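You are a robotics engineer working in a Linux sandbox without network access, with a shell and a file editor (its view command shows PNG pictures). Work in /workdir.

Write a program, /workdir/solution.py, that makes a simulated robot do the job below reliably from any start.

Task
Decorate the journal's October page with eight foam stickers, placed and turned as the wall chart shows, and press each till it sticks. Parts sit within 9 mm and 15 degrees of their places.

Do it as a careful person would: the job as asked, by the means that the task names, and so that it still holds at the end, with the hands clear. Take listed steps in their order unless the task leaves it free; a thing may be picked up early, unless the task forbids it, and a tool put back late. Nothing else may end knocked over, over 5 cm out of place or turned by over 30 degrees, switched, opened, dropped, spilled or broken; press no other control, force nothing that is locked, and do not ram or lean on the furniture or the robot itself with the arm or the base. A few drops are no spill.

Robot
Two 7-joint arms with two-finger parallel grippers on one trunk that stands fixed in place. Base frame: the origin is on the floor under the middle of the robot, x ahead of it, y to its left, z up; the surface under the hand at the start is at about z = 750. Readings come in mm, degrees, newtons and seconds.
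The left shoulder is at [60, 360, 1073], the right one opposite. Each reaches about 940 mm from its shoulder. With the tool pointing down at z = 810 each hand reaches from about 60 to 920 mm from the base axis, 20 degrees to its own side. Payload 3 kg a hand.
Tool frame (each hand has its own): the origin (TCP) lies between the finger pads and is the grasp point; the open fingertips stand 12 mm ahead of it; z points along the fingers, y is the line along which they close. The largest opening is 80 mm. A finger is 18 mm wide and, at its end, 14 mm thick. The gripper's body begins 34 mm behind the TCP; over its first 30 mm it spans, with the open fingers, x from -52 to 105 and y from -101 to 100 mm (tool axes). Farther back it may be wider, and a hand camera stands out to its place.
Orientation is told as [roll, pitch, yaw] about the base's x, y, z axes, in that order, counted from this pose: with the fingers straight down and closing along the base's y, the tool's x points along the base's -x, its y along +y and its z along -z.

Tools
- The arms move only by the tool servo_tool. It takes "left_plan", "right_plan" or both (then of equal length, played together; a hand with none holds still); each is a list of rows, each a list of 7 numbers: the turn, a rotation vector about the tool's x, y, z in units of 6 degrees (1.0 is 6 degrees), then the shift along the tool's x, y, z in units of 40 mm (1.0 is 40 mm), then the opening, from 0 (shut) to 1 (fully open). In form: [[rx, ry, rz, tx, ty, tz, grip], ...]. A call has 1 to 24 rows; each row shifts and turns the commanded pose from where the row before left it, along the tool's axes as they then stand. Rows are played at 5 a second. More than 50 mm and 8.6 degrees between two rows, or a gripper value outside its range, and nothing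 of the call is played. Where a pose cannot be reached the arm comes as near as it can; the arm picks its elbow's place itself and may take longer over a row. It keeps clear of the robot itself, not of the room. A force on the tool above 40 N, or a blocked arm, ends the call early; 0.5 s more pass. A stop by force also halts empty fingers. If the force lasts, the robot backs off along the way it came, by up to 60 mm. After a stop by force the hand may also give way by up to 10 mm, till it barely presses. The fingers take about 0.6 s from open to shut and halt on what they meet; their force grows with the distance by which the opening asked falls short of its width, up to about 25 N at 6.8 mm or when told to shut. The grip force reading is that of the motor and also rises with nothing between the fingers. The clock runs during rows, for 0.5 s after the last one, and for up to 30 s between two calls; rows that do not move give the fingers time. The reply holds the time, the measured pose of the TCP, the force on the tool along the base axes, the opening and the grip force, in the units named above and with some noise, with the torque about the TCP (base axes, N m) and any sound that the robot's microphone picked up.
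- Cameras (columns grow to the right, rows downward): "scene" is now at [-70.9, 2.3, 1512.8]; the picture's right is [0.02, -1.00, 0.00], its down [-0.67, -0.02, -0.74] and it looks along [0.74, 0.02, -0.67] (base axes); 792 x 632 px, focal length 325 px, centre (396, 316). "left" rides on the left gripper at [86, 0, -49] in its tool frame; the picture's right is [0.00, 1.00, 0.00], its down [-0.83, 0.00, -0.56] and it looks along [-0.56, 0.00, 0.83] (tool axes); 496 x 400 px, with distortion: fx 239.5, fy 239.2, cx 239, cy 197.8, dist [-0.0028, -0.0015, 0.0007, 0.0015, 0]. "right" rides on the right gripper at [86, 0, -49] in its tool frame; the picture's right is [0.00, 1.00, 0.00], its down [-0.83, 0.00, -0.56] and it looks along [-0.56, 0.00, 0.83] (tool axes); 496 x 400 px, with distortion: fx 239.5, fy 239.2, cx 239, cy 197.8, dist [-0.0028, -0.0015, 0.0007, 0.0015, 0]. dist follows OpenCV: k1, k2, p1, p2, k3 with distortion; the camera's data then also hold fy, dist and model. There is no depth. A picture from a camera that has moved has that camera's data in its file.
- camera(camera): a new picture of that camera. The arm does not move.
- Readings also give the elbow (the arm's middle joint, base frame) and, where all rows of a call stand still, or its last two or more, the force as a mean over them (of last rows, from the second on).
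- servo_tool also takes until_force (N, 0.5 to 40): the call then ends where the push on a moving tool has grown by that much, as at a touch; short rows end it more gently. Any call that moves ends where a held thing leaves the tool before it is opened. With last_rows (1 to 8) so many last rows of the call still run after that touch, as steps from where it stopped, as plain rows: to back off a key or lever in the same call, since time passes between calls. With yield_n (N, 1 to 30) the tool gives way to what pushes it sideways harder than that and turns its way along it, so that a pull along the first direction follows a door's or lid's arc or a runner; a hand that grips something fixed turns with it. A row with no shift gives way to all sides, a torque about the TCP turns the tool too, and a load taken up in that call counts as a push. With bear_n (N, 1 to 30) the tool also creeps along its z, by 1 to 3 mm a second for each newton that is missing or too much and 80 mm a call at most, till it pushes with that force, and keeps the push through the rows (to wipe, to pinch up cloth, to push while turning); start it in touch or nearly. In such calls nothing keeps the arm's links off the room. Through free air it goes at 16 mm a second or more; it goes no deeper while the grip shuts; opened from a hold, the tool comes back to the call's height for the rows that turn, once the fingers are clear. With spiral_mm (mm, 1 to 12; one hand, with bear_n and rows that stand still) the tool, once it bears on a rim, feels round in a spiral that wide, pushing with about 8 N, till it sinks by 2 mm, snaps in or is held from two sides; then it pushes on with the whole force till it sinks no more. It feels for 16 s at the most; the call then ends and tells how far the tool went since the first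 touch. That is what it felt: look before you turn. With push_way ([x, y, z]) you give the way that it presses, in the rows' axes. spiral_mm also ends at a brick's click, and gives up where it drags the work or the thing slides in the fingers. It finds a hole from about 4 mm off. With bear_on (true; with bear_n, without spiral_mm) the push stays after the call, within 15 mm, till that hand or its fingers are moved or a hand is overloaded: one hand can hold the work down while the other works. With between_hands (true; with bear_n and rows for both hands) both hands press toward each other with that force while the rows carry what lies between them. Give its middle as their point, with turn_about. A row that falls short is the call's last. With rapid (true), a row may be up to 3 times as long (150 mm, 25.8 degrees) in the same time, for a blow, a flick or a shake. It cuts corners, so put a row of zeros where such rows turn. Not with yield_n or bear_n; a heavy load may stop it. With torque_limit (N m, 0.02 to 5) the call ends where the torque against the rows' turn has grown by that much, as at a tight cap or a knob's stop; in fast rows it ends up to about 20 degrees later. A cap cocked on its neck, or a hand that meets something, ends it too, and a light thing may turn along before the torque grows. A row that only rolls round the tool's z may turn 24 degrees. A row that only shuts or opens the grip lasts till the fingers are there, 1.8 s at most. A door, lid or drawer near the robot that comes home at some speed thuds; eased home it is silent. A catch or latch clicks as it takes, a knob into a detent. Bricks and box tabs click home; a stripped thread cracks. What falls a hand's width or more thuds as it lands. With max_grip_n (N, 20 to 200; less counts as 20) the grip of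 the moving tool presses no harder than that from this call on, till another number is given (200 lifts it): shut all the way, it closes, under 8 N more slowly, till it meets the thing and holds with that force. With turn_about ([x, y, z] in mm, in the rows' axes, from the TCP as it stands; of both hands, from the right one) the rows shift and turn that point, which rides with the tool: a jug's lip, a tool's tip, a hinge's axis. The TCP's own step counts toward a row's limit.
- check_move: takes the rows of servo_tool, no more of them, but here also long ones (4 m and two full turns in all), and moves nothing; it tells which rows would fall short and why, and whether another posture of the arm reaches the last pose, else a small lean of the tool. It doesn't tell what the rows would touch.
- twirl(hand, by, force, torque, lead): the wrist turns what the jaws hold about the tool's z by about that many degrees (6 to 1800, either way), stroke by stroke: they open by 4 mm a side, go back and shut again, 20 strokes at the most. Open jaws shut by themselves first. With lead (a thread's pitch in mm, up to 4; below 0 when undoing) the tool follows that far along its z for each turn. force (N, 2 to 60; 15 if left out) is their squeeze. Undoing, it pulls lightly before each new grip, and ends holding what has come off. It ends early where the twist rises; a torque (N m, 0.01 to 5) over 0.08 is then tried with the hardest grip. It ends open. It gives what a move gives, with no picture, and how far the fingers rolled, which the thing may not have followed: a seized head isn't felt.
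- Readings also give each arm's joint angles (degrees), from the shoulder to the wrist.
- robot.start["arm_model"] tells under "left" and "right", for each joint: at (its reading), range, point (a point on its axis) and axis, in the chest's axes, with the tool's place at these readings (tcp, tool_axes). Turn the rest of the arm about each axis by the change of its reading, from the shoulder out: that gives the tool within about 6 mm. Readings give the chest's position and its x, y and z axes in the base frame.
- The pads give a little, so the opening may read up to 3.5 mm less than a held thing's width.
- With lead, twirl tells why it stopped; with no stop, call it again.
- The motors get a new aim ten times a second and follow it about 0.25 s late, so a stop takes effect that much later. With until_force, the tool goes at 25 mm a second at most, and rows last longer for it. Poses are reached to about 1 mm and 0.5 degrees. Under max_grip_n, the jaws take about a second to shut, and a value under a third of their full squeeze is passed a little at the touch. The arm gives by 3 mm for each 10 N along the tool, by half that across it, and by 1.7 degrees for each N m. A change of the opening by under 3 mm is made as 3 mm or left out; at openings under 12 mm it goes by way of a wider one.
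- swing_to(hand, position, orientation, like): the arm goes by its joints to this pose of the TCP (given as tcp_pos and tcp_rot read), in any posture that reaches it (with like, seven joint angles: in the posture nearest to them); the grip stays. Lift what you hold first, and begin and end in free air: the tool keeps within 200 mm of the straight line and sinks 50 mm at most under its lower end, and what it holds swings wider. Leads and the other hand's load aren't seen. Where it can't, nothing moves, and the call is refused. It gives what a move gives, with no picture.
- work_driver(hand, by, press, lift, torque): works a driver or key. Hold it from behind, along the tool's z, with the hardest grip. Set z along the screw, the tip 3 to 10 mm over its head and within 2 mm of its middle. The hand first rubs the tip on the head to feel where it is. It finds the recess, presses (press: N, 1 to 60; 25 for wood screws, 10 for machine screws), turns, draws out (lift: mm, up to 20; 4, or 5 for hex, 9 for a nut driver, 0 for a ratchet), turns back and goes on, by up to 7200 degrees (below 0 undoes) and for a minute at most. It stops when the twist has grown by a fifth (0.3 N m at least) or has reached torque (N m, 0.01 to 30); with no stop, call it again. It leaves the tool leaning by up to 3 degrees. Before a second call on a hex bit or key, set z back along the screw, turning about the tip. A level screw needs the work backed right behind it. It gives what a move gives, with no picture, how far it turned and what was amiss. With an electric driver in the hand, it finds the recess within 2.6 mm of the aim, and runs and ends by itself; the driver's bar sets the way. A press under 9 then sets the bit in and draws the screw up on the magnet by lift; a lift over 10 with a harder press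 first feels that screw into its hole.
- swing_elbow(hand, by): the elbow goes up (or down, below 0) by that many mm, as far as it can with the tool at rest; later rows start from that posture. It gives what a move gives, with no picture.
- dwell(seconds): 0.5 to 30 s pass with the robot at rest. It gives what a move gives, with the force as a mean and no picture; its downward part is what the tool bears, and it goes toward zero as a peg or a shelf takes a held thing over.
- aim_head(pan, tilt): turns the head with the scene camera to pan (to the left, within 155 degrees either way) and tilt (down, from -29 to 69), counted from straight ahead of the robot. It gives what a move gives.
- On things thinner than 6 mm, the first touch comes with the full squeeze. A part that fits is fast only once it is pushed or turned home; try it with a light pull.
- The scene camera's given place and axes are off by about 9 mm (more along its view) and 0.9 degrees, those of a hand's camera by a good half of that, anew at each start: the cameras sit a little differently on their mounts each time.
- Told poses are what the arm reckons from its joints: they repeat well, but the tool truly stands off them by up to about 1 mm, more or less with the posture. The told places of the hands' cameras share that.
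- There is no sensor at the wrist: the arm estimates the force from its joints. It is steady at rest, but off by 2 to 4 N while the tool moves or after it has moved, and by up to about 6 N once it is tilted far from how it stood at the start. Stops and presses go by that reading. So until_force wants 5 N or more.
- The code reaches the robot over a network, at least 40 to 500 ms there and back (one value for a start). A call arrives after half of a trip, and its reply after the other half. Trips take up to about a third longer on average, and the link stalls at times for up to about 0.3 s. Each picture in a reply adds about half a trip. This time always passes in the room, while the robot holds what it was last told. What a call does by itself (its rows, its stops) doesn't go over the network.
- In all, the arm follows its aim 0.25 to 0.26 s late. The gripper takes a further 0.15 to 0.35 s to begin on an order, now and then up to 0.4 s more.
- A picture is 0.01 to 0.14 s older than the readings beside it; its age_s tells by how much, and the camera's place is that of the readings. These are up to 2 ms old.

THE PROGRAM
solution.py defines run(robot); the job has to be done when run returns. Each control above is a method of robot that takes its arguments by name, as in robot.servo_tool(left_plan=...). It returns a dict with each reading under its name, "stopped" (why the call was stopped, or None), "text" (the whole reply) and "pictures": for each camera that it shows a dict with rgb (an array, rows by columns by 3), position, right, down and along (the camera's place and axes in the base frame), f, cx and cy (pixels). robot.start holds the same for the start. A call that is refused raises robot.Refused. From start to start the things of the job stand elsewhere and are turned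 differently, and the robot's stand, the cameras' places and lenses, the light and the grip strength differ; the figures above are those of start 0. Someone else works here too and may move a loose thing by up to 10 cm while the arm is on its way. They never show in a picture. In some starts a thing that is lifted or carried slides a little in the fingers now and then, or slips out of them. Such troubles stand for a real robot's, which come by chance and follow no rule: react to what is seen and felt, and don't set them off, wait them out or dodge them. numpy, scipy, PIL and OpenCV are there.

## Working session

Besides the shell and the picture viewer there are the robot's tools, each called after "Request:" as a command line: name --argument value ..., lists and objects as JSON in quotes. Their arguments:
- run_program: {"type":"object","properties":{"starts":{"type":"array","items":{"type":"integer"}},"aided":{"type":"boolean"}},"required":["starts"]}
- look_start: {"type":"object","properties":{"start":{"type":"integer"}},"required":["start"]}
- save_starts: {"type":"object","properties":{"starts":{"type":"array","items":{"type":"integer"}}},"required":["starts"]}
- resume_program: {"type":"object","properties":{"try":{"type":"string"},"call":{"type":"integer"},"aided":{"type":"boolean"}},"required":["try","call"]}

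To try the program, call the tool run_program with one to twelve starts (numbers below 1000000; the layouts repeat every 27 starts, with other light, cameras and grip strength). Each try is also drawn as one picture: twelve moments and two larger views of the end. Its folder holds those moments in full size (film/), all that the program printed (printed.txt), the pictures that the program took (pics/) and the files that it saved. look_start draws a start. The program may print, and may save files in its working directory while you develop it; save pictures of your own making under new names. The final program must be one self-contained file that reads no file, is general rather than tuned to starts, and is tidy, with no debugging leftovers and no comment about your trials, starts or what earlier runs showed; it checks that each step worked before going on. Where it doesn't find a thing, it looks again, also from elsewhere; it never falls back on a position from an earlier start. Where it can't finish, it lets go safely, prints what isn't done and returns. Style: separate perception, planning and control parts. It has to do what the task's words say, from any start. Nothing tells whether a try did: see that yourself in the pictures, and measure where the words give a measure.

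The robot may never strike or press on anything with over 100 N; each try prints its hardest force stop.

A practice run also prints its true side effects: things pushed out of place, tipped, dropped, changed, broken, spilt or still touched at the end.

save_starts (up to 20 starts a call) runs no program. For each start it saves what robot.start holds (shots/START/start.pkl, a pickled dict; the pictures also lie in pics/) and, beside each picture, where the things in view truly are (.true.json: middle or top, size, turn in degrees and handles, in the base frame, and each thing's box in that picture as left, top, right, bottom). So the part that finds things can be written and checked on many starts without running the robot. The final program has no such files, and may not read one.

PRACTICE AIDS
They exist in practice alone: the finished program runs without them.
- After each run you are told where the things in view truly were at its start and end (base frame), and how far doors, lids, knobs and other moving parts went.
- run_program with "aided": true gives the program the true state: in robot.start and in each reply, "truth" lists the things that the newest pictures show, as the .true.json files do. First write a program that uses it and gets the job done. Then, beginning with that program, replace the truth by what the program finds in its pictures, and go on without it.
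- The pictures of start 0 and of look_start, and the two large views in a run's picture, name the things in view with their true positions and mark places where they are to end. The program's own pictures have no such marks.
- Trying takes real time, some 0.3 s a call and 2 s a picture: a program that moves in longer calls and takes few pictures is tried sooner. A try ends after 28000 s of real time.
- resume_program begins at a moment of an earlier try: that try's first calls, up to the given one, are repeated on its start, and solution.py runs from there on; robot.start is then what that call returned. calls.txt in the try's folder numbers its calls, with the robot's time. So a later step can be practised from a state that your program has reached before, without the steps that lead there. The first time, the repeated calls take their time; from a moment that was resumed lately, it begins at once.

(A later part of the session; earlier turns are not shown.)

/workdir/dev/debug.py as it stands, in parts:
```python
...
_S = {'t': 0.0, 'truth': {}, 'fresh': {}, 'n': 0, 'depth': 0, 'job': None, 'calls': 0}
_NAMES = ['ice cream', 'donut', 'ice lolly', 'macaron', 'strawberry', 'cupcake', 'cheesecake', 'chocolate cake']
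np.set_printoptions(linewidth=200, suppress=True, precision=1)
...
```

```bash
cd /workdir; cat runs/014_start5/grips.txt runs/014_start44/grips.txt | sed 's/  */ /g; s/chocolate cake/choc/; s/moved //g; s/turn //g' | cut -c1-150
```

```text
OK ice cream y48 t-25 w46.6 base 2.0 dz -0.1 | open 41.3 sq 4.4 [0.8 1.6] -9 tilt 1 | z 12 sq 5.1 [0.9 1.6] -9 tilt 1 | laid [-0.5 2. ] -9
OK ice cream y324 t8 w44.8 base 1.4 dz 0.2 | open 33.0 sq 6.0 [7.7 0.2] -24 tilt 0 | z 12 sq 5.7 [7.4 0.1] -24 tilt 0 | laid [ 5.1 -5.3] -24
OK ice cream y270 t-20 w45.3 base 0.8 dz 0.3 | open 39.4 sq 5.0 [2.4 0.5] -5 tilt 0 | z 12 sq 4.3 [2.8 0.2] -5 tilt 0 | laid [-1.9 -2.6] -5
OK ice cream y216 t-25 w47.7 base 1.2 dz 0.2 | open 41.6 sq 4.5 [ 0. -1.] 0 tilt 0 | z 11 sq 5.1 [-0.3 -1.3] 0 tilt 1 | laid [1.2 0.4] -1
OK ice cream y300 t-20 w49.2 base 1.7 dz 0.1 | open 39.4 sq 4.7 [-4.2 -1.6] -10 tilt 2 | z 13 sq 4.5 STOP [-4.6 -2.7] -14 tilt 2 | laid [-1.8 6.5] -14
LOST ice cream y270 t14 w45.3 base 0.7 dz -0.0 | open 39.4 sq 4.9 [-4.7 0.3] -6 tilt 0 | z 0 sq 0.0 STOP [-5.1 -1.8] -7 tilt 0 | laid [ 1.1 11.1] -7
MISS ice cream y300 t8 w49.2 base 1.4 dz 0.1 | open 32.6 sq 0.1 [67.1 -4.6] -175 tilt 0 | z 0 sq 0.1 [67.5 -4.5] -175 tilt 0 | laid [-36.5 -44.7] -175
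MISS ice cream y126 t0 w48.7 base 1.7 dz 0.2 | open 32.3 sq 0.0 [-22.1 4. ] -58 tilt 0 | z 0 sq 0.0 [-21.8 4.1] -58 tilt 0 | laid [-25.5 -25.1] -58
OK ice cream y102 t20 w46.8 base 2.0 dz -0.1 | open 32.6 sq 20.2 [-1.2 0.8] -1 tilt 0 | z 12 sq 5.9 [-1.2 0.7] -1 tilt 0 | laid [ 0.5 -0.1] -1
OK ice cream y84 t8 w45.6 base 0.7 dz -0.0 | open 40.0 sq 5.2 [-6.9 0.4] -13 tilt 2 | z 12 sq 4.1 [-6.4 0.3] -13 tilt 2 | laid [ 6.2 -1.8] -12
OK ice cream y156 t14 w43.4 base 1.4 dz -0.0 | open 37.1 sq 4.0 [0. 0.] 0 tilt 0 | z 12 sq 3.7 [-0.2 0.3] 0 tilt 0 | laid [ 0.2 -0.8] -1
OK ice cream y228 t8 w47.1 base 0.8 dz 0.1 | open 41.3 sq 5.3 [-5.2 -0.4] -11 tilt 0 | z 10 sq 4.4 [-1.5 -0.6] -9 tilt 2 | laid [-1.2 2.2] -9
OK ice cream y276 t-8 w46.1 base 0.9 dz -0.0 | open 40.3 sq 4.1 [ 0.6 -0.8] 0 tilt 0 | z 12 sq 3.5 [ 0.5 -0.3] 0 tilt 0 | laid [-1.2 -0.8] 0
LOST ice cream y348 t-8 w42.1 base 0.9 dz -0.0 | open 33.3 sq 7.4 [ 0.3 -1.4] 0 tilt 0 | z 0 sq 0.1 STOP [ 2.5 -1.5] 0 tilt 0 | laid [-48.2 19.2] 0
OK ice lolly y330 t20 w30.3 base 1.0 dz 0.1 | open 25.0 sq 5.0 [ 0. -0.] 1 tilt 0 | z 12 sq 4.9 [0.3 0.1] 1 tilt 0 | laid [-0.7 -0.4] 1
OK ice lolly y306 t-8 w28.5 base 0.7 dz 0.3 | open 22.7 sq 6.7 [0.9 0.6] 3 tilt 0 | z 12 sq 6.2 [0.6 0.5] 3 tilt 0 | laid [ 0.4 -0.4] 3
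OK ice lolly y342 t0 w30.1 base 0.4 dz 0.1 | open 24.3 sq 5.8 [ 1. -0.] 0 tilt 0 | z 11 sq 5.9 [ 0.7 -0.6] -1 tilt 0 | laid [ 0.3 -0.4] -1
OK ice lolly y336 t-25 w30.3 base 0.8 dz -0.2 | open 25.0 sq 5.1 [0. 0.] 0 tilt 1 | z 12 sq 5.0 [0.2 0.1] 0 tilt 1 | laid [ 0.3 -0.4] 0
OK ice lolly y42 t-25 w32.4 base 0.6 dz 0.1 | open 27.2 sq 4.9 [0. 0.] 0 tilt 0 | z 11 sq 5.4 [-0.4 0.7] 0 tilt 0 | laid [-0.7 0.6] 0
OK ice lolly y354 t0 w30.3 base 0.8 dz 0.3 | open 25.0 sq 5.5 [-0.2 -1. ] 0 tilt 0 | z 12 sq 5.9 [ 0. -0.3] -0 tilt 0 | laid [ 0.3 -0.4] 0
OK ice lolly y246 t0 w32.8 base 0.6 dz 0.2 | open 27.2 sq 5.0 [0. 0.] 0 tilt 0 | z 12 sq 5.0 [-0.3 0.2] 0 tilt 0 | laid [-0.7 -0.4] 0
OK donut y42 t0 w34.2 base 0.5 dz 0.1 | open 28.8 sq 4.3 [-0.6 -0.7] -4 tilt 0 | z 12 sq 4.4 [-1.2 -0.4] -4 tilt 0 | laid [0.1 0.2] -4
OK donut y66 t8 w33.3 base 0.8 dz -0.0 | open 27.8 sq 4.2 [0. 0.] -1 tilt 0 | z 12 sq 4.5 [-0.1 0.5] -1 tilt 0 | laid [0.1 0.2] -1
OK donut y354 t14 w31.8 base 1.2 dz 0.1 | open 25.9 sq 4.1 [ 4.1 -0.2] 14 tilt 1 | z 12 sq 3.6 [ 3.8 -0.5] 14 tilt 0 | laid [ 3.1 -2. ] 14
OK donut y234 t8 w33.9 base 0.5 dz 0.2 | open 28.2 sq 5.5 [-0.5 0.9] 0 tilt 0 | z 12 sq 4.3 [-1.1 1.2] -0 tilt 0 | laid [ 0.1 -0. ] 1
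OK donut y168 t-25 w31.0 base 0.8 dz 0.2 | open 25.6 sq 5.1 [-0.1 1. ] 0 tilt 0 | z 11 sq 5.5 [-0.5 0.3] 0 tilt 0 | laid [ 1.1 -1. ] 0
OK donut y144 t0 w30.4 base 0.4 dz 0.2 | open 25.0 sq 4.7 [0.9 0.5] 0 tilt 0 | z 12 sq 5.1 [ 0.3 -0.1] 0 tilt 0 | laid [-0.9 1. ] 0
OK donut y174 t20 w31.7 base 1.4 dz -0.1 | open 23.0 sq 8.6 [-4. 0.3] 18 tilt 1 | z 12 sq 9.0 [-3.8 0.7] 18 tilt 1 | laid [ 4.1 -0.2] 18
OK ice cream y240 t-8 w45.0 base 0.8 dz -0.0 | open 40.5 sq 5.0 [ 1. -1.9] 3 tilt 0 | z 12 sq 4.7 [ 0.9 -1.1] 3 tilt 0 | laid [-2.1 -0.1] 3
OK ice cream y264 t-20 w45.5 base 1.3 dz 0.2 | open 40.1 sq 4.1 [ 4.6 -0.2] -13 tilt 0 | z 12 sq 4.3 [ 4.9 -0.3] -13 tilt 0 | laid [ 0.4 -5.6] -13
OK ice cream y18 t0 w45.0 base 1.9 dz 0.2 | open 36.7 sq 5.6 [-1.2 -0.7] 3 tilt 0 | z 12 sq 5.2 [-0.7 -0.9] 3 tilt 0 | laid [-0.7 0.5] 3
OK ice cream y90 t8 w45.4 base 0.5 dz 0.4 | open 39.8 sq 4.2 [-3.5 0.3] -8 tilt 0 | z 12 sq 4.6 [-3.2 0.6] -8 tilt 0 | laid [-1.5 -2.8] -7
OK ice cream y66 t0 w45.5 base 1.7 dz 0.4 | open 40.5 sq 4.6 [-3.1 3.1] 10 tilt 1 | z 12 sq 5.4 [-4.1 3.4] 10 tilt 1 | laid [-4.9 -0.4] 10
LOST ice cream y48 t14 w46.9 base 1.0 dz 0.1 | open 38.8 sq 7.3 [-3.7 1.4] -10 tilt 0 | z 0 sq 0.0 STOP [-4.7 -0.6] -11 tilt 0 | laid [-7.5 -3.9] -11
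OK ice cream y348 t14 w41.3 base 1.3 dz 0.2 | open 33.3 sq 6.3 [0. 0.] 0 tilt 0 | z 12 sq 6.3 [-0. -0.1] 0 tilt 1 | laid [-0.5 0.1] 0
OK ice cream y282 t8 w47.9 base 1.4 dz 0.5 | open 39.4 sq 5.0 [-1.3 0.8] 4 tilt 0 | z 12 sq 5.6 [-1.8 0.5] 4 tilt 0 | laid [0.4 2.3] 4
OK ice cream y198 t-8 w45.0 base 1.9 dz 0.1 | open 36.0 sq 4.0 [5.6 0.9] 12 tilt 0 | z 12 sq 4.6 [5.9 1.3] 12 tilt 0 | laid [-6.1 -1.2] 12
OK ice cream y168 t-25 w41.3 base 1.7 dz 0.1 | open 33.7 sq 5.9 [-0.2 1. ] 0 tilt 0 | z 12 sq 6.3 [-0.2 1. ] -0 tilt 0 | laid [-0.1 -0.2] 0
OK ice cream y162 t-25 w41.9 base 1.6 dz 0.1 | open 33.7 sq 6.1 [-1.1 -0.2] -3 tilt 0 | z 12 sq 6.0 [-1.1 0.3] -3 tilt 0 | laid [ 1.1 -0.3] -3
OK ice cream y234 t-8 w46.1 base 0.8 dz 0.2 | open 40.8 sq 5.1 [ 1.3 -1.3] -5 tilt 0 | z 12 sq 4.8 [ 0.8 -1.9] -3 tilt 0 | laid [-0.8 0.6] -3
OK ice cream y276 t25 w45.8 base 1.1 dz 0.2 | open 37.7 sq 6.8 [-2. -0.] 1 tilt 0 | z 12 sq 7.1 [-2.2 -0.2] 1 tilt 0 | laid [-0.9 1.6] 1
OK ice cream y354 t0 w41.5 base 1.4 dz 0.4 | open 33.7 sq 6.5 [-0.9 -0.2] -1 tilt 0 | z 12 sq 6.2 [-0.1 0.3] -1 tilt 0 | laid [-0.8 -0.4] -1
OK ice lolly y318 t8 w29.4 base 1.1 dz 0.3 | open 24.5 sq 4.7 [0. 0.] 1 tilt 0 | z 12 sq 4.7 [ 0.4 -0.2] 6 tilt 1 | laid [ 0.9 -0.1] 7
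OK ice lolly y12 t-8 w32.2 base 1.1 dz 0.2 | open 23.8 sq 5.6 [ 3.5 -1.5] 26 tilt 1 | z 12 sq 6.1 [ 4.2 -2.2] 26 tilt 1 | laid [ 3.8 -1.5] 27
OK ice lolly y312 t-8 w28.9 base 1.1 dz 0.3 | open 24.1 sq 4.8 [0. 0.] 0 tilt 0 | z 12 sq 4.7 [0.1 0.8] 0 tilt 0 | laid [ 0.8 -0.5] 0
OK ice lolly y324 t-20 w30.0 base 1.5 dz 0.2 | open 25.2 sq 5.1 [ 0.1 -1. ] 1 tilt 0 | z 12 sq 4.6 [-0.1 -0.8] 1 tilt 0 | laid [0.9 0.5] 1
OK ice lolly y42 t25 w32.1 base 0.6 dz 0.1 | open 26.5 sq 5.4 [0. 0.] 0 tilt 0 | z 11 sq 5.7 [0.1 0.5] -1 tilt 0 | laid [-0.1 0.5] 0
OK ice lolly y336 t-20 w30.2 base 0.8 dz 0.3 | open 25.2 sq 4.9 [0. 0.] 0 tilt 0 | z 12 sq 4.7 [-0.1 -0.3] -1 tilt 0 | laid [-0.1 -0.5] 0
OK ice lolly y6 t8 w31.7 base 1.3 dz 0.3 | open 26.5 sq 5.8 [0. 0.] 0 tilt 0 | z 12 sq 5.5 [-0. -0.5] 0 tilt 0 | laid [-0.1 -0.5] 0
OK donut y6 t8 w32.4 base 0.8 dz 0.1 | open 24.1 sq 6.0 [7. 0.4] 25 tilt 4 | z 13 sq 7.0 [6.6 0.1] 25 tilt 4 | laid [ 6.8 -1.3] 26
OK donut y342 t-25 w30.4 base 0.9 dz 0.1 | open 25.2 sq 4.4 [-0.1 -1. ] 0 tilt 0 | z 12 sq 4.6 [ 0.4 -0.2] 0 tilt 0 | laid [-0.2 -0.3] 0
OK donut y342 t-20 w30.4 base 0.8 dz 0.5 | open 25.2 sq 4.4 [-0.1 -1. ] 1 tilt 0 | z 12 sq 4.4 [ 0.4 -0.3] 1 tilt 0 | laid [ 0.8 -0.3] 0
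OK donut y12 t-25 w32.8 base 1.3 dz 0.3 | open 27.5 sq 5.3 [ 0.8 -0.6] 0 tilt 0 | z 12 sq 4.6 [ 0.4 -0.3] 0 tilt 0 | laid [0.8 0.7] 0
OK donut y348 t-8 w30.8 base 0.6 dz 0.2 | open 23.1 sq 8.0 [ 2. -0.4] 7 tilt 1 | z 12 sq 8.3 [ 2.4 -0.8] 7 tilt 1 | laid [ 1.8 -2.4] 7
OK donut y36 t0 w34.2 base 0.6 dz 0.0 | open 26.2 sq 7.5 [0. 0.] 0 tilt 1 | z 12 sq 7.1 [ 0.4 -0.7] 0 tilt 1 | laid [-0.2 -0.4] 0
OK donut y336 t-20 w30.3 base 0.8 dz 0.2 | open 25.2 sq 4.3 [0. 0.] 0 tilt 0 | z 12 sq 4.7 [ 0.8 -0.5] 0 tilt 0 | laid [-0.2 -0.4] 0
OK cupcake y6 t-8 w25.4 base 1.0 dz 0.5 | open 20.4 sq 5.9 [1.3 0.9] -6 tilt 1 | z 12 sq 5.2 [1.2 0.2] -6 tilt 2 | laid [0.2 1.4] -6
LOST cupcake y6 t-20 w25.5 base 1.7 dz 0.3 | open 18.4 sq 8.7 [6.2 0.5] -7 tilt 0 | z 0 sq 0.1 STOP [9.8 7.1] -8 tilt 0 | laid [-41.6 29.5] -8
OK cupcake y66 t25 w34.0 base 1.7 dz 0.2 | open 28.9 sq 4.7 [0. 0.] 0 tilt 0 | z 12 sq 4.7 [ 0.5 -0.2] 0 tilt 0 | laid [0.4 0.5] 0
OK cupcake y78 t14 w33.8 base 0.8 dz 0.1 | open 25.2 sq 5.2 [ 6.8 -0.4] -28 tilt 0 | z 12 sq 4.4 [7.2 0.2] -28 tilt 0 | laid [3.1 6.8] -29
OK cupcake y102 t14 w30.5 base 0.6 dz 0.3 | open 25.2 sq 4.9 [-1.2 0.3] -8 tilt 0 | z 11 sq 5.0 [-1.6 0.3] -8 tilt 0 | laid [-0.7 -1.2] -8
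OK cupcake y114 t8 w30.9 base 0.5 dz 0.3 | open 25.8 sq 4.6 [-0. 0.] 1 tilt 0 | z 12 sq 4.4 [-0.1 -0. ] 1 tilt 0 | laid [-0.8 -0.2] 1
OK cupcake y66 t-20 w34.0 base 1.3 dz 0.1 | open 28.9 sq 4.6 [ 0.9 -0.4] 0 tilt 0 | z 12 sq 3.7 [ 0.5 -0.5] 0 tilt 0 | laid [ 1.2 -0.2] 0
MISS strawberry y48 t25 w26.5 base 1.6 dz -0.1 | open 9.9 sq 0.4 [-9.9 1.8] 34 tilt 1 | z 0 sq 0.1 [-9.6 2.1] 34 tilt 0 | laid [-10.2 -8.1] 34
OK strawberry y168 t25 w25.0 base 0.7 dz 0.0 | open 19.7 sq 4.8 [0. 0.] 0 tilt 0 | z 12 sq 4.5 [ 0.2 -0.4] 0 tilt 0 | laid [ 0.8 -0.1] 0
OK strawberry y216 t0 w25.8 base 0.8 dz 0.3 | open 20.1 sq 4.4 [ 0.2 -1. ] 2 tilt 0 | z 12 sq 4.7 [-0.4 -1.1] 2 tilt 0 | laid [-1.2 0.9] 1
OK strawberry y156 t20 w24.6 base 0.6 dz 0.0 | open 19.4 sq 5.4 [0. 0.] 0 tilt 0 | z 12 sq 5.3 [-0.7 0.6] -0 tilt 0 | laid [1.8 0.9] 1
OK strawberry y156 t25 w24.6 base 0.7 dz 0.0 | open 19.4 sq 5.5 [0.4 0.9] 1 tilt 0 | z 11 sq 5.3 [0.5 0.4] 1 tilt 0 | laid [-0.2 -0.1] 1
OK strawberry y144 t0 w26.1 base 1.2 dz 0.2 | open 18.7 sq 6.9 [1.2 0.7] -7 tilt 5 | z 13 sq 6.9 [1.2 0.4] -7 tilt 4 | laid [-1.3 -1. ] -7
OK strawberry y204 t-25 w25.9 base 0.7 dz 0.2 | open 18.4 sq 7.5 [-0.4 -1.3] 0 tilt 0 | z 12 sq 7.4 [-0.6 -1.4] -0 tilt 0 | laid [-1.3 -0. ] 0
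OK choc y66 t25 w24.9 base 1.1 dz 0.2 | open 20.1 sq 5.8 [ 0. -0.] 1 tilt 0 | z 11 sq 5.4 [ 0. -0.1] 1 tilt 0 | laid [ 0.1 -0.1] 1
OK choc y0 t0 w30.4 base 0.8 dz 0.4 | open 25.5 sq 4.9 [-0. 0.] -1 tilt 0 | z 12 sq 5.3 [ 0.4 -0.5] -1 tilt 0 | laid [ 0. -0.] -1
MISS choc y354 t-20 w30.9 base 0.9 dz 0.2 | open 13.6 sq 0.0 [7. 3.2] -38 tilt 0 | z 0 sq 0.1 [7.3 3.2] -38 tilt 0 | laid [7.4 2.4] -38
OK choc y18 t-8 w30.0 base 1.9 dz 0.3 | open 20.7 sq 4.5 [8.7 1.7] -28 tilt 0 | z 12 sq 4.2 [8.5 1.6] -28 tilt 0 | laid [ 9.1 -1.1] -28
choc <x-4.9 y3.6 yaw336 t-8 d0.0 o31.5 w31.5 s0 c0.7> FAIL the left arm was stopped: stopped in row 3 (left hand): the held thing left the tool; the c
OK choc y252 t25 w24.8 base 1.0 dz 0.0 | open 20.1 sq 5.8 [0. 0.] 0 tilt 0 | z 12 sq 6.4 [ 0.9 -0.3] 0 tilt 0 | laid [0.1 0.1] -1
OK choc y336 t-8 w31.5 base 0.5 dz 0.2 | open 26.2 sq 5.1 [0.8 0.1] -7 tilt 0 | z 12 sq 5.1 [0.3 0.1] -7 tilt 0 | laid [-0.9 -0.8] -7
OK macaron y252 t-25 w43.0 base 0.6 dz 0.1 | open 38.1 sq 4.3 [0. 0.] 0 tilt 0 | z 11 sq 4.7 [ 0.4 -0.3] 0 tilt 0 | laid [ 0.7 -0.2] 0
OK macaron y252 t0 w43.0 base 0.6 dz 0.4 | open 35.4 sq 7.6 [0. 0.] 0 tilt 0 | z 12 sq 8.1 [1. 0.2] 0 tilt 0 | laid [ 0.7 -1.2] 0
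OK macaron y354 t-25 w24.2 base 1.0 dz 0.2 | open 19.7 sq 6.0 [2. 0.3] -7 tilt 1 | z 12 sq 6.4 [1.8 0.5] -7 tilt 1 | laid [ 1.7 -0. ] -8
OK macaron y72 t8 w43.0 base 0.6 dz 0.3 | open 37.7 sq 4.3 [-0. -0.] 1 tilt 0 | z 11 sq 4.4 [-0.2 -0.5] 1 tilt 0 | laid [-0.3 -0. ] 0
OK macaron y84 t20 w43.6 base 0.9 dz 0.1 | open 36.0 sq 7.3 [ 0.2 -1. ] 3 tilt 0 | z 11 sq 8.0 [-0.3 -0.3] 3 tilt 0 | laid [-0.3 0.9] 3
OK macaron y72 t14 w43.0 base 0.6 dz 0.4 | open 37.7 sq 4.9 [-0. -0.] 1 tilt 0 | z 12 sq 4.9 [-0.8 -0.2] 0 tilt 0 | laid [-0.3 -0.1] 1
OK macaron y0 t-25 w23.5 base 0.6 dz 0.2 | open 19.4 sq 7.4 [-0. 0.] -1 tilt 2 | z 11 sq 7.8 [0.3 0.1] -1 tilt 2 | laid [-0.3 -0.1] -1
```

```bash
cd /workdir; grep -h "passed its limit" runs/014_start44/log.txt runs/014_start5/log.txt | grep STOP | sed 's/  */ /g; s/stopped in//; s/the force on the tool passed its limit//' | cut -c1-170; awk '/decorate_with ice cream/{p=1} p{print; n++} n>48{exit}' runs/014_start44/log.txt | sed 's/  */ /g' | cut -c1-200
```

```text
 509.6 c268 STOP  row 5 (left hand):  a left pose [682.7 175.4 773.3 -89.8 0. ] F [-7.4 4. 27.4] open 1.7 asked 0.0 sq 0.1 elbow [ 340 344 1240]
 537.4 c283 STOP  row 10 (left hand):  left pose [682.8 175.8 773.3 -90.2 -0.3] F [-8.4 1.7 19.7] open 0.0 asked 0.0 sq 0.4 elbow [ 340 344 1240]
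 570.9 c300 STOP  row 2 (left hand):  a left pose [685. 174.8 773.1 -90.1 -0.2] F [-3.8 0.2 7.7] open 9.9 asked 0.0 sq 0.0 elbow [ 340 341 1240]
 610.7 c318 STOP  row 6 (left hand):  a left pose [687.2 173.7 772.7 -90.3 -0.1] F [-7.8 0.9 28.3] open 9.9 asked 0.0 sq 0.0 elbow [ 341 338 1237]
 688.1 c357 STOP  row 4 (left hand):  a left pose [683.9 175.5 773.2 -85.4 -0.1] F [ 0.3 -1.2 1. ] open 3.1 asked 0.0 sq 0.1 elbow [ 338 334 1241]
 734.7 c376 STOP  row 9 (left hand):  a left pose [684.6 174.7 772.9 -85.1 -0.1] F [1. 0. 3.2] open 8.8 asked 0.0 sq 1.5 elbow [ 338 332 1241]
 786.6 c396 STOP  row 3 (left hand):  a left pose [688. 174.8 773.2 -85.2 -0.2] F [-3.4 1.4 7.9] open 0.0 asked 0.0 sq 0.0 elbow [ 338 331 1240]
1773.7 c909 STOP  row 4 (left hand):  a left pose [689.3 116.4 773. -85.4 -0.4] F [ 1.4 -0.2 4.7] open 0.0 asked 0.0 sq 0.8 elbow [ 340 298 1228]
1816.9 c927 STOP  row 10 (left hand):  left pose [691.5 116.6 773.1 -86.2 -0.3] F [-0.1 -0.4 15.3] open 9.9 asked 0.0 sq 0.1 elbow [ 341 298 1226]
1868.2 c948 STOP  row 5 (left hand):  a left pose [697.2 114.3 773.1 -85.6 -0.1] F [-4.9 2.7 28.2] open 0.0 asked 0.0 sq 0.0 elbow [ 343 297 1221]
2554.4 c1302 STOP  row 8 (left hand):  a left pose [ 546. 169.1 773.1 -169.1 -0.1] F [-7.8 2.4 30.6] open 9.9 asked 0.0 sq 0.0 elbow [ 299 374 1295]
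2981.7 c1533 STOP  row 7 (right hand):  right pose [589.6 173.3 773.3 113.7 -0.1] F [-2.8 -3. 23.2] open 5.4 asked 0.0 sq 0.1 elbow [ 350 -217 1114]
3206.6 c1650 STOP  row 9 (left hand):  a left pose [540.4 129.3 773.1 -59.9 0. ] F [-5.2 0.7 19.3] open 0.0 asked 0.0 sq 0.0 elbow [ 303 353 1291]
3520.0 c1816 STOP  row 2 (left hand):  a left pose [547.4 127.6 772.5 -48.6 -0.4] F [-0.3 -0.2 4.2] open 9.9 asked 0.0 sq 0.0 elbow [ 301 337 1293]
4514.4 c2323 STOP  row 5 (left hand):  a left pose [644.2 67.8 775.6 -61. -25. ] F [-1. 1.7 26. ] open 3.1 asked 0.0 sq 0.0 elbow [ 342 344 1237]
4620.6 c2377 STOP  row 10 (right hand):  right pose [652.8 69.7 775.6 -46.1 -25.1] F [-10. -2.7 33.3] open 7.1 asked 0.0 sq 0.2 elbow [ 192 -63 1114]
4663.6 c2397 STOP  row 5 (right hand):  right pose [656.3 72.8 775.6 -55.4 -24.9] F [-3.4 -3.7 33. ] open 0.0 asked 0.0 sq 0.1 elbow [ 203 -68 1102]
4711.2 c2417 STOP  row 4 (right hand):  right pose [657.7 75.8 775.5 -55.6 -24.7] F [-3.4 -3.6 31. ] open 8.8 asked 0.0 sq 4.2 elbow [ 208 -70 1099]
4764.8 c2439 STOP  row 4 (right hand):  right pose [661.4 78.9 775.3 -65.7 -24.8] F [-3.1 -1.3 32.6] open 0.0 asked 0.0 sq 17.2 elbow [ 227 -80 1080]
 527.0 c267 STOP  row 5 (left hand):  a left pose [683.7 172.6 773.1 -90.5 -0.3] F [ 1.3 -0.8 2.1] open 9.6 asked 0.0 sq 0.4 elbow [ 334 317 1245]
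 559.9 c284 STOP  row 5 (left hand):  a left pose [685.1 171.2 773.2 -90. -0.2] F [ 0.5 -0.5 1.2] open 0.6 asked 0.0 sq 1.5 elbow [ 335 318 1244]
 596.3 c301 STOP  row 7 (left hand):  a left pose [689.6 170.4 772.7 -89.9 -0.4] F [-6.7 1.9 25.1] open 9.6 asked 0.0 sq 0.0 elbow [ 337 317 1241]
1471.3 c742 STOP  row 10 (left hand):  left pose [682.9 120.8 773.2 -63.4 -0.2] F [-4.9 2.5 16.2] open 9.9 asked 0.0 sq 0.1 elbow [ 362 386 1193]
1507.0 c759 STOP  row 3 (left hand):  a left pose [684.3 119.6 772.7 -62.1 -0.2] F [1.2 1.2 1.9] open 9.0 asked 0.0 sq 2.5 elbow [ 362 384 1194]
1551.8 c779 STOP  row 6 (left hand):  a left pose [688.5 118. 773.1 -63.1 -0.3] F [-11.2 4.6 35.3] open 9.6 asked 0.0 sq 0.6 elbow [ 362 378 1193]
1598.3 c798 STOP  row 7 (left hand):  a left pose [692.6 116.9 772.4 -62.9 -0.2] F [-7.1 4.2 28.8] open 0.0 asked 0.0 sq 0.2 elbow [ 363 373 1192]
1756.4 c866 STOP  row 8 (left hand):  a left pose [693.7 113.5 773.1 -88.1 -0.2] F [-6. 3.5 25.2] open 0.3 asked 0.0 sq 0.0 elbow [ 364 372 1192]
 455.5 c236 decorate_with ice cream
 460.6 c239 note_page View -> True left (602.2 129.9 757.0 0.2) []
 460.6 c239 locate ice cream -> (575.5 125.0 761.0 -5.5) off [111.73 5.65] TRUE (579.6 124.2 761.0 -6.0) tilt 0 err(hand axes) [-4.2 -0.1] 1
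 460.6 c239 transfer ice cream
 460.6 c239 plan [[0.47 left <x-3.4 y-3.0 yaw270 t0 d0.0 o45.5 w45.4 s0 c0.5>] (676.9 171.8 761.0 0.2)]
 460.6 c239 pick left ice cream <x-3.4 y-3.0 yaw270 t0 d0.0 o45.5 w45.4 s0 c0.5>
 467.4 c242 last_look left ice cream [7.00 12.00] -> (578.9 126.9 761.0 -5.8) TRUE (579.6 124.2 761.0 -6.0) tilt 0 err(hand axes) [-2.6 -1. ] 0
 472.4 c245 feel_down [575.2 124.3 769. -95.8 0. ] 4.50 -> True left pose [575.1 124.4 769.3 -95.8 -0.4] F [-1.9 1.6 0.3] open 54.7 asked 54.5 sq 0.1 elbow [ 310 329 1281]
 474.8 c246 grip 45.41 -> True left pose [575.2 124.5 769.4 -95.8 -0.4] F [-1.7 1.7 -0. ] open 40.1 asked 38.4 sq 4.9 elbow [ 310 329 1281]
 474.8 c246 lay left ice cream <x-3.4 y-3.0 yaw270 t0 d0.0 o45.5 w45.4 s0 c0.5> (74.8 41.7 4.0 0.0)
 478.6 c249 note_page View -> True left (604.6 132.3 757.0 0.3) [([606.0, 129.0, 753.0], -90.0)]
 481.4 c251 grip_as_held left ice cream <x-3.4 y-3.0 yaw270 t0 d0.0 o45.5 w45.4 s0 c0.5> -> <x-1.3 y-2.2 yaw-89 t0 d0.0 o45.5 w45.4 s0 c0.5> TRUE (677.4 173.4 775.0 -1.0) tilt 0 err(hand axes) [ 1.5 -
 485.4 c253 feel_down [677.9 172.1 769. -89. 0. ] 4.50 -> True left pose [678.4 172.7 769.4 -88.8 0. ] F [ 0.2 -0.8 -0.2] open 40.1 asked 38.4 sq 4.3 elbow [ 341 346 1239]
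 494.6 c259 note_page View -> True left (604.9 132.5 757.0 0.3) []
 494.6 c259 locate ice cream -> (680.7 177.8 761.0 0.1) off [3.36 0.26] TRUE (681.4 173.5 761.0 0.0) tilt 0 err(hand axes) [-4.3 -0.6] 0
 494.6 c259 press ice cream 28.00 4.00
 494.6 c259 choose ice cream contacts [] -> [0.00 left <x-0.0 y-0.0 yaw270 t0 d0.0 o0.0 w0.0 s0 c0.0>] 
 497.1 c261 last_look left ice cream [6.00 10.00] -> (680.3 176.2 761.0 0.2) TRUE (681.4 173.5 761.0 0.0) tilt 0 err(hand axes) [-2.8 -1.1] 0
 504.3 c265 feel_down [680.3 176.2 773. -89.8 0. ] 6.00 -> True left pose [680.9 176.1 773.2 -89.8 0.2] F [-1.2 -1.1 0.2] open 0.0 asked 0.0 sq 17.5 elbow [ 339 344 1241]
 509.6 c268 STOP stopped in row 5 (left hand): the force on the tool passed its limit a left pose [682.7 175.4 773.3 -89.8 0. ] F [-7.4 4. 27.4] open 1.7 asked 0.0 sq 0.1 elbow [ 340 344 1240]
 516.4 c270 press_down 28.00 4.00 -> 4.71 left pose [682.3 175.4 788.9 -89.8 -0. ] F [ 0.2 -0.7 0.4] open 0.0 asked 0.0 sq 0.1 elbow [ 334 345 1249]
 517.6 c271 !! press Failure it wasn't pressed hard enough
 517.6 c271 let_go
 523.9 c275 note_page View -> True left (605.0 132.2 757.0 0.2) []
 523.9 c275 locate ice cream -> (682.3 177.0 761.0 0.1) off [3.84 0.18] TRUE (682.4 173.5 761.0 0.0) tilt 0 err(hand axes) [-3.5 0. ] 0
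 523.9 c275 press ice cream 30.00 8.00
 523.9 c275 choose ice cream contacts [] -> [0.00 left <x-0.0 y-0.0 yaw270 t0 d0.0 o0.0 w0.0 s0 c0.0>] 
 526.4 c277 last_look left ice cream [6.00 10.00] -> (681.9 175.6 761.0 0.0) TRUE (682.4 173.5 761.0 0.0) tilt 0 err(hand axes) [-2.1 -0.5] 0
 533.6 c281 feel_down [681.9 175.6 773. -90. 0. ] 6.00 -> True left pose [682. 175.8 773.2 -90.2 -0.3] F [-1.1 0. 2.8] open 0.0 asked 0.0 sq 17.2 elbow [ 340 344 1240]
 537.4 c283 STOP stopped in row 10 (left hand): the force on the tool passed its limit left pose [682.8 175.8 773.3 -90.2 -0.3] F [-8.4 1.7 19.7] open 0.0 asked 0.0 sq 0.4 elbow [ 340 344 1240]
 548.6 c286 press_down 30.00 8.00 -> 1.63 left pose [682.6 175.6 786.4 -90.2 -0.3] F [-0.5 0.9 -0.3] open 0.0 asked 0.0 sq 0.2 elbow [ 335 344 1248]
 549.8 c287 !! press Failure it wasn't pressed hard enough
 549.8 c287 let_go
 556.2 c291 note_page View -> True left (605.4 132.2 757.0 0.2) []
 556.2 c291 locate ice cream -> (683.1 176.9 761.0 0.0) off [4.08 0.17] TRUE (683.4 173.5 761.0 0.0) tilt 0 err(hand axes) [-3.4 -0.3] 0
 556.2 c291 press ice cream 32.00 12.00
 556.2 c291 choose ice cream contacts [] -> [0.00 left <x-0.0 y-0.0 yaw270 t0 d0.0 o0.0 w0.0 s0 c0.0>] 
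 558.8 c293 last_look left ice cream [6.00 10.00] -> (682.3 175.4 761.0 -0.0) TRUE (683.4 173.5 761.0 0.0) tilt 0 err(hand axes) [-1.9 -1.1] -0
 565.9 c297 feel_down [682.3 175.4 773. -90. 0. ] 6.00 -> True left pose [682.2 175.8 773.4 -90.1 -0.1] F [-0.3 -2.1 0.8] open 0.0 asked 0.0 sq 15.2 elbow [ 338 342 1240]
 570.9 c300 STOP stopped in row 2 (left hand): the force on the tool passed its limit a left pose [685. 174.8 773.1 -90.1 -0.2] F [-3.8 0.2 7.7] open 9.9 asked 0.0 sq 0.0 elbow [ 340 341 1240]
 587.4 c304 press_down 32.00 12.00 -> 5.57 left pose [684.7 174.8 792.2 -90.1 -0.1] F [-0.8 1.2 -2.1] open 0.0 asked 0.0 sq 0.0 elbow [ 333 343 1251]
 588.6 c305 !! press Failure it wasn't pressed hard enough
 588.6 c305 let_go
 594.8 c309 note_page View -> True left (605.5 132.0 757.0 0.2) []
 594.8 c309 locate ice cream -> (684.6 176.2 761.0 -0.1) off [4.99 0.32] TRUE (684.4 172.5 761.0 0.0) tilt 0 err(hand axes) [-3.7 0.3] -0
 594.8 c309 press ice cream 32.00 16.00
 594.8 c309 choose ice cream contacts [] -> [0.00 left <x-0.0 y-0.0 yaw270 t0 d0.0 o0.0 w0.0 s0 c0.0>] 
 597.3 c311 last_look left ice cream [6.00 10.00] -> (684.0 174.3 761.0 -0.1) TRUE (684.4 172.5 761.0 0.0) tilt 0 err(hand axes) [-1.9 -0.3] -0
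 605.0 c315 feel_down [684. 174.3 773. -90.1 0. ] 6.00 -> True left pose [683.4 174.7 773.4 -90.2 0.2] F [-1.3 0.2 1. ] open 0.0 asked 0.0 sq 17.3 elbow [ 339 339 1240]
```

```bash
cd /workdir && ls && cat build.sh && wc -l parts/* dev/* && ls runs
```

```text
__pycache__
build.sh
dev
parts
pics
runs
shots
solution.py
start0
view
#!/bin/bash
cd /workdir; cat parts/p*.py > solution.py
for f in "$@"; do cat dev/$f.py >> solution.py; done
python3 -m py_compile solution.py && wc -l solution.py
    46 parts/p0_head.py
   107 parts/p1_geometry.py
   138 parts/p2_view.py
   100 parts/p3_patterns.py
   131 parts/p4_chart.py
    89 parts/p5_desk.py
   334 parts/p6_planning.py
   131 parts/p7_control.py
   502 parts/p8_job.py
    55 dev/base.py
     9 dev/crop.py
    79 dev/debug.py
    22 dev/e1.py
    35 dev/e2.py
    44 dev/e3.py
    20 dev/e4.py
    22 dev/e5.py
    28 dev/e6.py
    43 dev/e7.py
    51 dev/e8.py
    54 dev/e9.py
    19 dev/geo.py
    25 dev/lib.py
    17 dev/mont.py
    37 dev/t_cal.py
    26 dev/t_cal2.py
    29 dev/t_cal3.py
    52 dev/t_cal4.py
    15 dev/t_cal5.py
    14 dev/t_chart.py
    59 dev/t_chart0.py
    14 dev/t_desk.py
    19 dev/t_lolly.py
    18 dev/t_match.py
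    16 dev/t_out.py
    19 dev/t_pads.py
    38 dev/t_plan.py
    17 dev/t_stereo.py
  2474 total
003_start3
004_start0
005_start0
006_start0
007_start0
008_start0
009_start0
010_start0
010_start10
010_start14
010_start19
010_start2
010_start21
010_start24
010_start28
010_start3
010_start6
010_start8
010_start9
011_start0
011_start19
011_start2
011_start21
011_start3
012_start0
013_start5
014_start44
014_start5
```

```bash
cd /workdir && cat parts/p0* parts/p1* parts/p2*
```

```text
"""Decorate the journal's October page with foam stickers, as the wall chart shows.

The chart is read with a hand camera: it gives the look, outline and place of every sticker
and the lettering by which the page is recognised. Each sticker is then found, gripped by its
edges, laid on the page, measured, pressed, and nudged to see that it holds.

Lengths are in mm, angles in degrees, forces in N; places are in the base frame unless said
otherwise. The parts of this file: geometry, perception, planning, control, and the job.
"""

from dataclasses import dataclass
from functools import cached_property
from itertools import chain, product
from typing import NamedTuple

import cv2
import numpy as np
from scipy import ndimage
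from scipy.optimize import least_squares
from scipy.spatial import cKDTree
from scipy.spatial.transform import Rotation

HANDS = ("left", "right")
STICKER_COUNT = 8

# The things of the job.
TABLE_Z = 750.0
PAGE_SIZE = np.array([210.0, 140.0])   # from bottom to top, and across
PAGE_Z = TABLE_Z + 7.0                 # face of the page
RAIL_Z = TABLE_Z + 28.0                # top of the rack's rails
RAIL_WIDTH = 12.0
RACK_FLOOR_Z = TABLE_Z + 8.0
THICKNESS = 4.0                        # of a sticker
BORDER = 1.5                           # white rim of a sticker around what is seen of its print

# The gripper, in tool axes.
FULL_OPENING = 80.0
TIP_REACH = 12.0                       # fingertips ahead of the TCP
FINGER_HALF_WIDTH = 9.0
FINGER_THICKNESS = 14.0
CAMERA_AT = np.array([86.0, 0.0, -49.0])
CAMERA_SLANT = 34.0                    # between the camera's view and the fingers


class Failure(Exception):
    """A step could not be done; the text says why."""


# ---------------------------------------------------------------------------------------------
# Geometry
# ---------------------------------------------------------------------------------------------

def wrapped(angle):
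    return (angle + 180.0) % 360.0 - 180.0


def heading(angle):
    """Level unit vectors at these angles from the x axis."""
    return np.stack([np.cos(np.radians(angle)), np.sin(np.radians(angle))], -1)


def bearing(vector):
    return np.degrees(np.arctan2(vector[..., 1], vector[..., 0]))


def turned(points, angle):
    """Plane points turned about the origin; points and angles broadcast."""
    points = np.asarray(points, float)
    cos, sin = np.cos(np.radians(angle)), np.sin(np.radians(angle))
    x, y = points[..., 0], points[..., 1]
    return np.stack([cos * x - sin * y, sin * x + cos * y], -1)


def at_height(points, z):
    points = np.asarray(points, float)
    return np.concatenate([points, np.broadcast_to(z, points.shape[:-1])[..., None]], -1)


def unit(vectors):
    return vectors / np.maximum(np.linalg.norm(vectors, axis=-1, keepdims=True), 1e-9)


def grid(xs, ys):
    """All pairs of the two, indexed [x, y]."""
    return np.stack(np.meshgrid(xs, ys, indexing="ij"), -1)


def disc(diameter):
    return cv2.getStructuringElement(cv2.MORPH_ELLIPSE, (int(diameter) | 1,) * 2)


class Place(NamedTuple):
    """Where a flat, level thing lies: its middle, the height of its face, and its turn.

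    The thing's own x axis points to its top as the chart shows it, its y axis to its left.
    """
    x: float
    y: float
    z: float
    turn: float

    @property
    def xy(self):
        return np.array([self.x, self.y])

    def outward(self, points):
        """Plane points in the thing's own axes -> in the axes that the place is given in."""
        return self.xy + turned(points, self.turn)

    def inward(self, points):
        return turned(np.asarray(points) - self.xy, -self.turn)

    def carrying(self, other):
        """The place of a thing that is given relative to this one."""
        return Place(*self.outward(other.xy), self.z + other.z, self.turn + other.turn)

    def relative_to(self, frame):
        return Place(*frame.inward(self.xy), self.z - frame.z, wrapped(self.turn - frame.turn))

    def offset_from(self, other):
        """Level distance and difference in turn."""
        return np.linalg.norm(self.xy - other.xy), abs(wrapped(self.turn - other.turn))


# A hand's pose is an array [x, y, z, yaw, tilt]: the TCP, the turn about the vertical, and the
# lean about the closing axis, which so stays level. A positive tilt raises the hand's camera.

def tool_axes(poses):
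    """Matrices whose columns are the tool's x, y and z axes."""
    yaw, tilt = np.radians(poses[..., 3]), np.radians(poses[..., 4])
    cos_y, sin_y, cos_t, sin_t = np.cos(yaw), np.sin(yaw), np.cos(tilt), np.sin(tilt)
    return np.stack([np.stack([-cos_y * cos_t, -sin_y * cos_t, sin_t], -1),
                     np.stack([-sin_y, cos_y, 0 * yaw], -1),
                     np.stack([-cos_y * sin_t, -sin_y * sin_t, -cos_t], -1)], -1)


def hand_place(pose):
    """The level frame that rides with a hand: its y axis is the closing axis."""
    return Place(*pose[:4])


def raised(pose, by):
    return pose + [0.0, 0.0, by, 0.0, 0.0]


def tip_depth(tilt):
    """How far the fingers' lowest edge lies under the TCP."""
    tilt = np.radians(np.abs(tilt))
    return TIP_REACH * np.cos(tilt) + FINGER_HALF_WIDTH * np.sin(tilt)


def box_corners(low, high):
    return np.array(list(product(*zip(low, high))), float)


# ---------------------------------------------------------------------------------------------
# Perception: pictures
# ---------------------------------------------------------------------------------------------

class View:
    """A picture of a hand camera, with the pose of the tool that it was taken from."""

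    def __init__(self, picture, tcp, axes, opening, mount):
        """mount: how the camera sits off its told place; a shift in tool axes, and a roll."""
        self.picture, self.tcp, self.axes, self.opening = picture, tcp, axes, opening
        self.rgb = np.asarray(picture["rgb"], np.float32)
        self.lens = np.array([[picture["f"], 0, picture["cx"]],
                              [0, picture.get("fy", picture["f"]), picture["cy"]], [0, 0, 1]])
        self.distortion = np.array(picture.get("dist", np.zeros(5)), float)
        self.eye = np.asarray(picture["position"], float) + axes @ mount[:3]
        told = unit(np.array([picture["right"], picture["down"], picture["along"]], float))
        self.camera_axes = Rotation.from_euler("z", mount[3], degrees=True).as_matrix() @ told

    def with_mount(self, mount):
        return View(self.picture, self.tcp, self.axes, self.opening, mount)

    def from_tool(self, points):
        return self.tcp + points @ self.axes.T

    def pixels(self, points):
        """Column and row of base-frame points; far outside for what lies beside or behind."""
        local = (points - self.eye) @ self.camera_axes.T
        depth = np.maximum(local[..., 2], 0.3 * np.linalg.norm(local, axis=-1))
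        x, y = local[..., 0] / depth, local[..., 1] / depth
        k1, k2, p1, p2, k3 = self.distortion
        r2 = np.minimum(x * x + y * y, 2.0)
        gain = 1 + r2 * (k1 + r2 * (k2 + r2 * k3))
        x, y = (x * gain + 2 * p1 * x * y + p2 * (r2 + 2 * x * x),
                y * gain + 2 * p2 * x * y + p1 * (r2 + 2 * y * y))
        pixels = np.stack([x, y], -1) * np.diag(self.lens)[:2] + self.lens[:2, 2]
        return np.where(local[..., 2:] > 0, pixels, -1e4)

    def rays(self, pixels):
        """Base-frame directions of pixels, of length 1 along the camera's view."""
        flat = cv2.undistortPoints(np.asarray(pixels, float).reshape(-1, 1, 2), self.lens,
                                   self.distortion)
        return at_height(flat[:, 0], 1.0) @ self.camera_axes

    def on_level(self, pixels, z):
        rays = self.rays(pixels)
        return (self.eye + rays * (z - self.eye[2]) / np.minimum(rays[:, 2:], -1e-3))[:, :2]

    def sample(self, layer, points):
        """Values of a layer of the picture at a two-dimensional array of base-frame points."""
        return cv2.remap(layer, self.pixels(points).astype(np.float32), None, cv2.INTER_LINEAR)

    @cached_property
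    def free(self):
        """1 where the hand's own fingers don't hide the scene."""
        free = np.ones(self.rgb.shape[:2], np.float32)
        inner = self.opening / 2
        pad = box_corners((-9.5, inner - 0.5, -11), (9.5, inner + 15, TIP_REACH + 0.5))
        shank = np.r_[box_corners((-9.5, inner + 3, -8), (9.5, inner + 17, -8)),
                      box_corners((-11, inner - 1, -40), (11, inner + 27, -40))]
        for side, part in product((-1, 1), (pad, shank)):
            corners = self.pixels(self.from_tool(part * [1, side, 1]))
            cv2.fillConvexPoly(free, cv2.convexHull(np.round(corners).astype(np.int32)), 0.0)
        return free

    @cached_property
    def logs(self):
        """Logarithms of red, green and blue: shade and colour cast only add to them."""
        return np.log(cv2.GaussianBlur(self.rgb, (0, 0), 0.6) + 10.0)

    @cached_property
    def colour(self):
        """Red against green, yellow against blue, and brightness."""
        mix = np.float32([[1.0, -1.0, 0.0], [0.5, 0.5, -1.0], [0.2, 0.2, 0.2]])
        return self.logs @ mix.T

    @cached_property
    def ink(self):
        """How much darker than their surroundings thin strokes are."""
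        ink = cv2.morphologyEx(self.logs[..., :2].mean(2), cv2.MORPH_BLACKHAT, disc(11))
        return cv2.GaussianBlur(ink, (0, 0), 0.7)


def edge_position(profile):
    """Where a profile that starts bright and ends dark crosses its middle level."""
    level = (profile[:2].mean() + profile[-2:].mean()) / 2
    index = max(int(np.argmax(profile < level)), 1)
    return index - (level - profile[index]) / max(profile[index - 1] - profile[index], 1e-6)


def pad_marks(view, side):
    """Column of a black pad's innermost bump and row of its front edge, or None.

    The fingers must be open and seen against something light.
    """
    grey = cv2.GaussianBlur(view.rgb.mean(2), (0, 0), 0.6)
    middle = view.pixels(view.from_tool(np.array([0.0, side * (view.opening / 2 + 3), 2.0])))
    left, top = np.round(middle - 55).astype(int)
    window = grey[max(top, 0):top + 110, max(left, 0):left + 110]
    black, light = np.percentile(window, [4, 70])
    dark = (window < black + 0.3 * (light - black)).astype(np.uint8)
    count, labels, stats, _ = cv2.connectedComponentsWithStats(
        cv2.morphologyEx(dark, cv2.MORPH_OPEN, disc(7)))
    if light < 2 * black or count < 2:
        return None
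    rows, columns = np.nonzero(labels == 1 + np.argmax(stats[1:, cv2.CC_STAT_AREA]))
    rows, columns = rows + max(top, 0), columns + max(left, 0)
    if not 1000 < len(rows) < 5000:
        return None
    inner = side * np.min(side * columns)
    bump_row = int(np.median(rows[columns == inner]))
    across = grey[bump_row - 2:bump_row + 3, inner + side * np.arange(-6, 5)].mean(0)
    front = rows.min()
    front_column = int(np.median(columns[rows <= front + 2]))
    along = grey[front - 6:front + 6, front_column - 4:front_column + 5].mean(1)
    return inner + side * (edge_position(across) - 6), front - 6 + edge_position(along)


PAD_BUMP = np.array([-6.0, -1.2, 4.0])     # tool axes; y counts from the half opening
PAD_FRONT = np.array([9.0, 5.0, 9.7])


def measure_mount(view):
    """How the camera truly sits on the hand, from where it sees the two pads; or None."""
    marks = {side: pad_marks(view, side) for side in (-1, 1)}
    if None in marks.values():
        return None

    def misfit(mount):
        trial, errors = view.with_mount(mount), []
        for side, seen in marks.items():
            points = (np.array([PAD_BUMP, PAD_FRONT]) + [0, view.opening / 2, 0]) * [1, side, 1]
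            errors.extend(np.diag(trial.pixels(view.from_tool(points))) - seen)
        return errors

    mount = least_squares(misfit, np.zeros(4)).x
    return mount if np.linalg.norm(mount[:3]) < 16 and abs(mount[3]) < 3 else None
```

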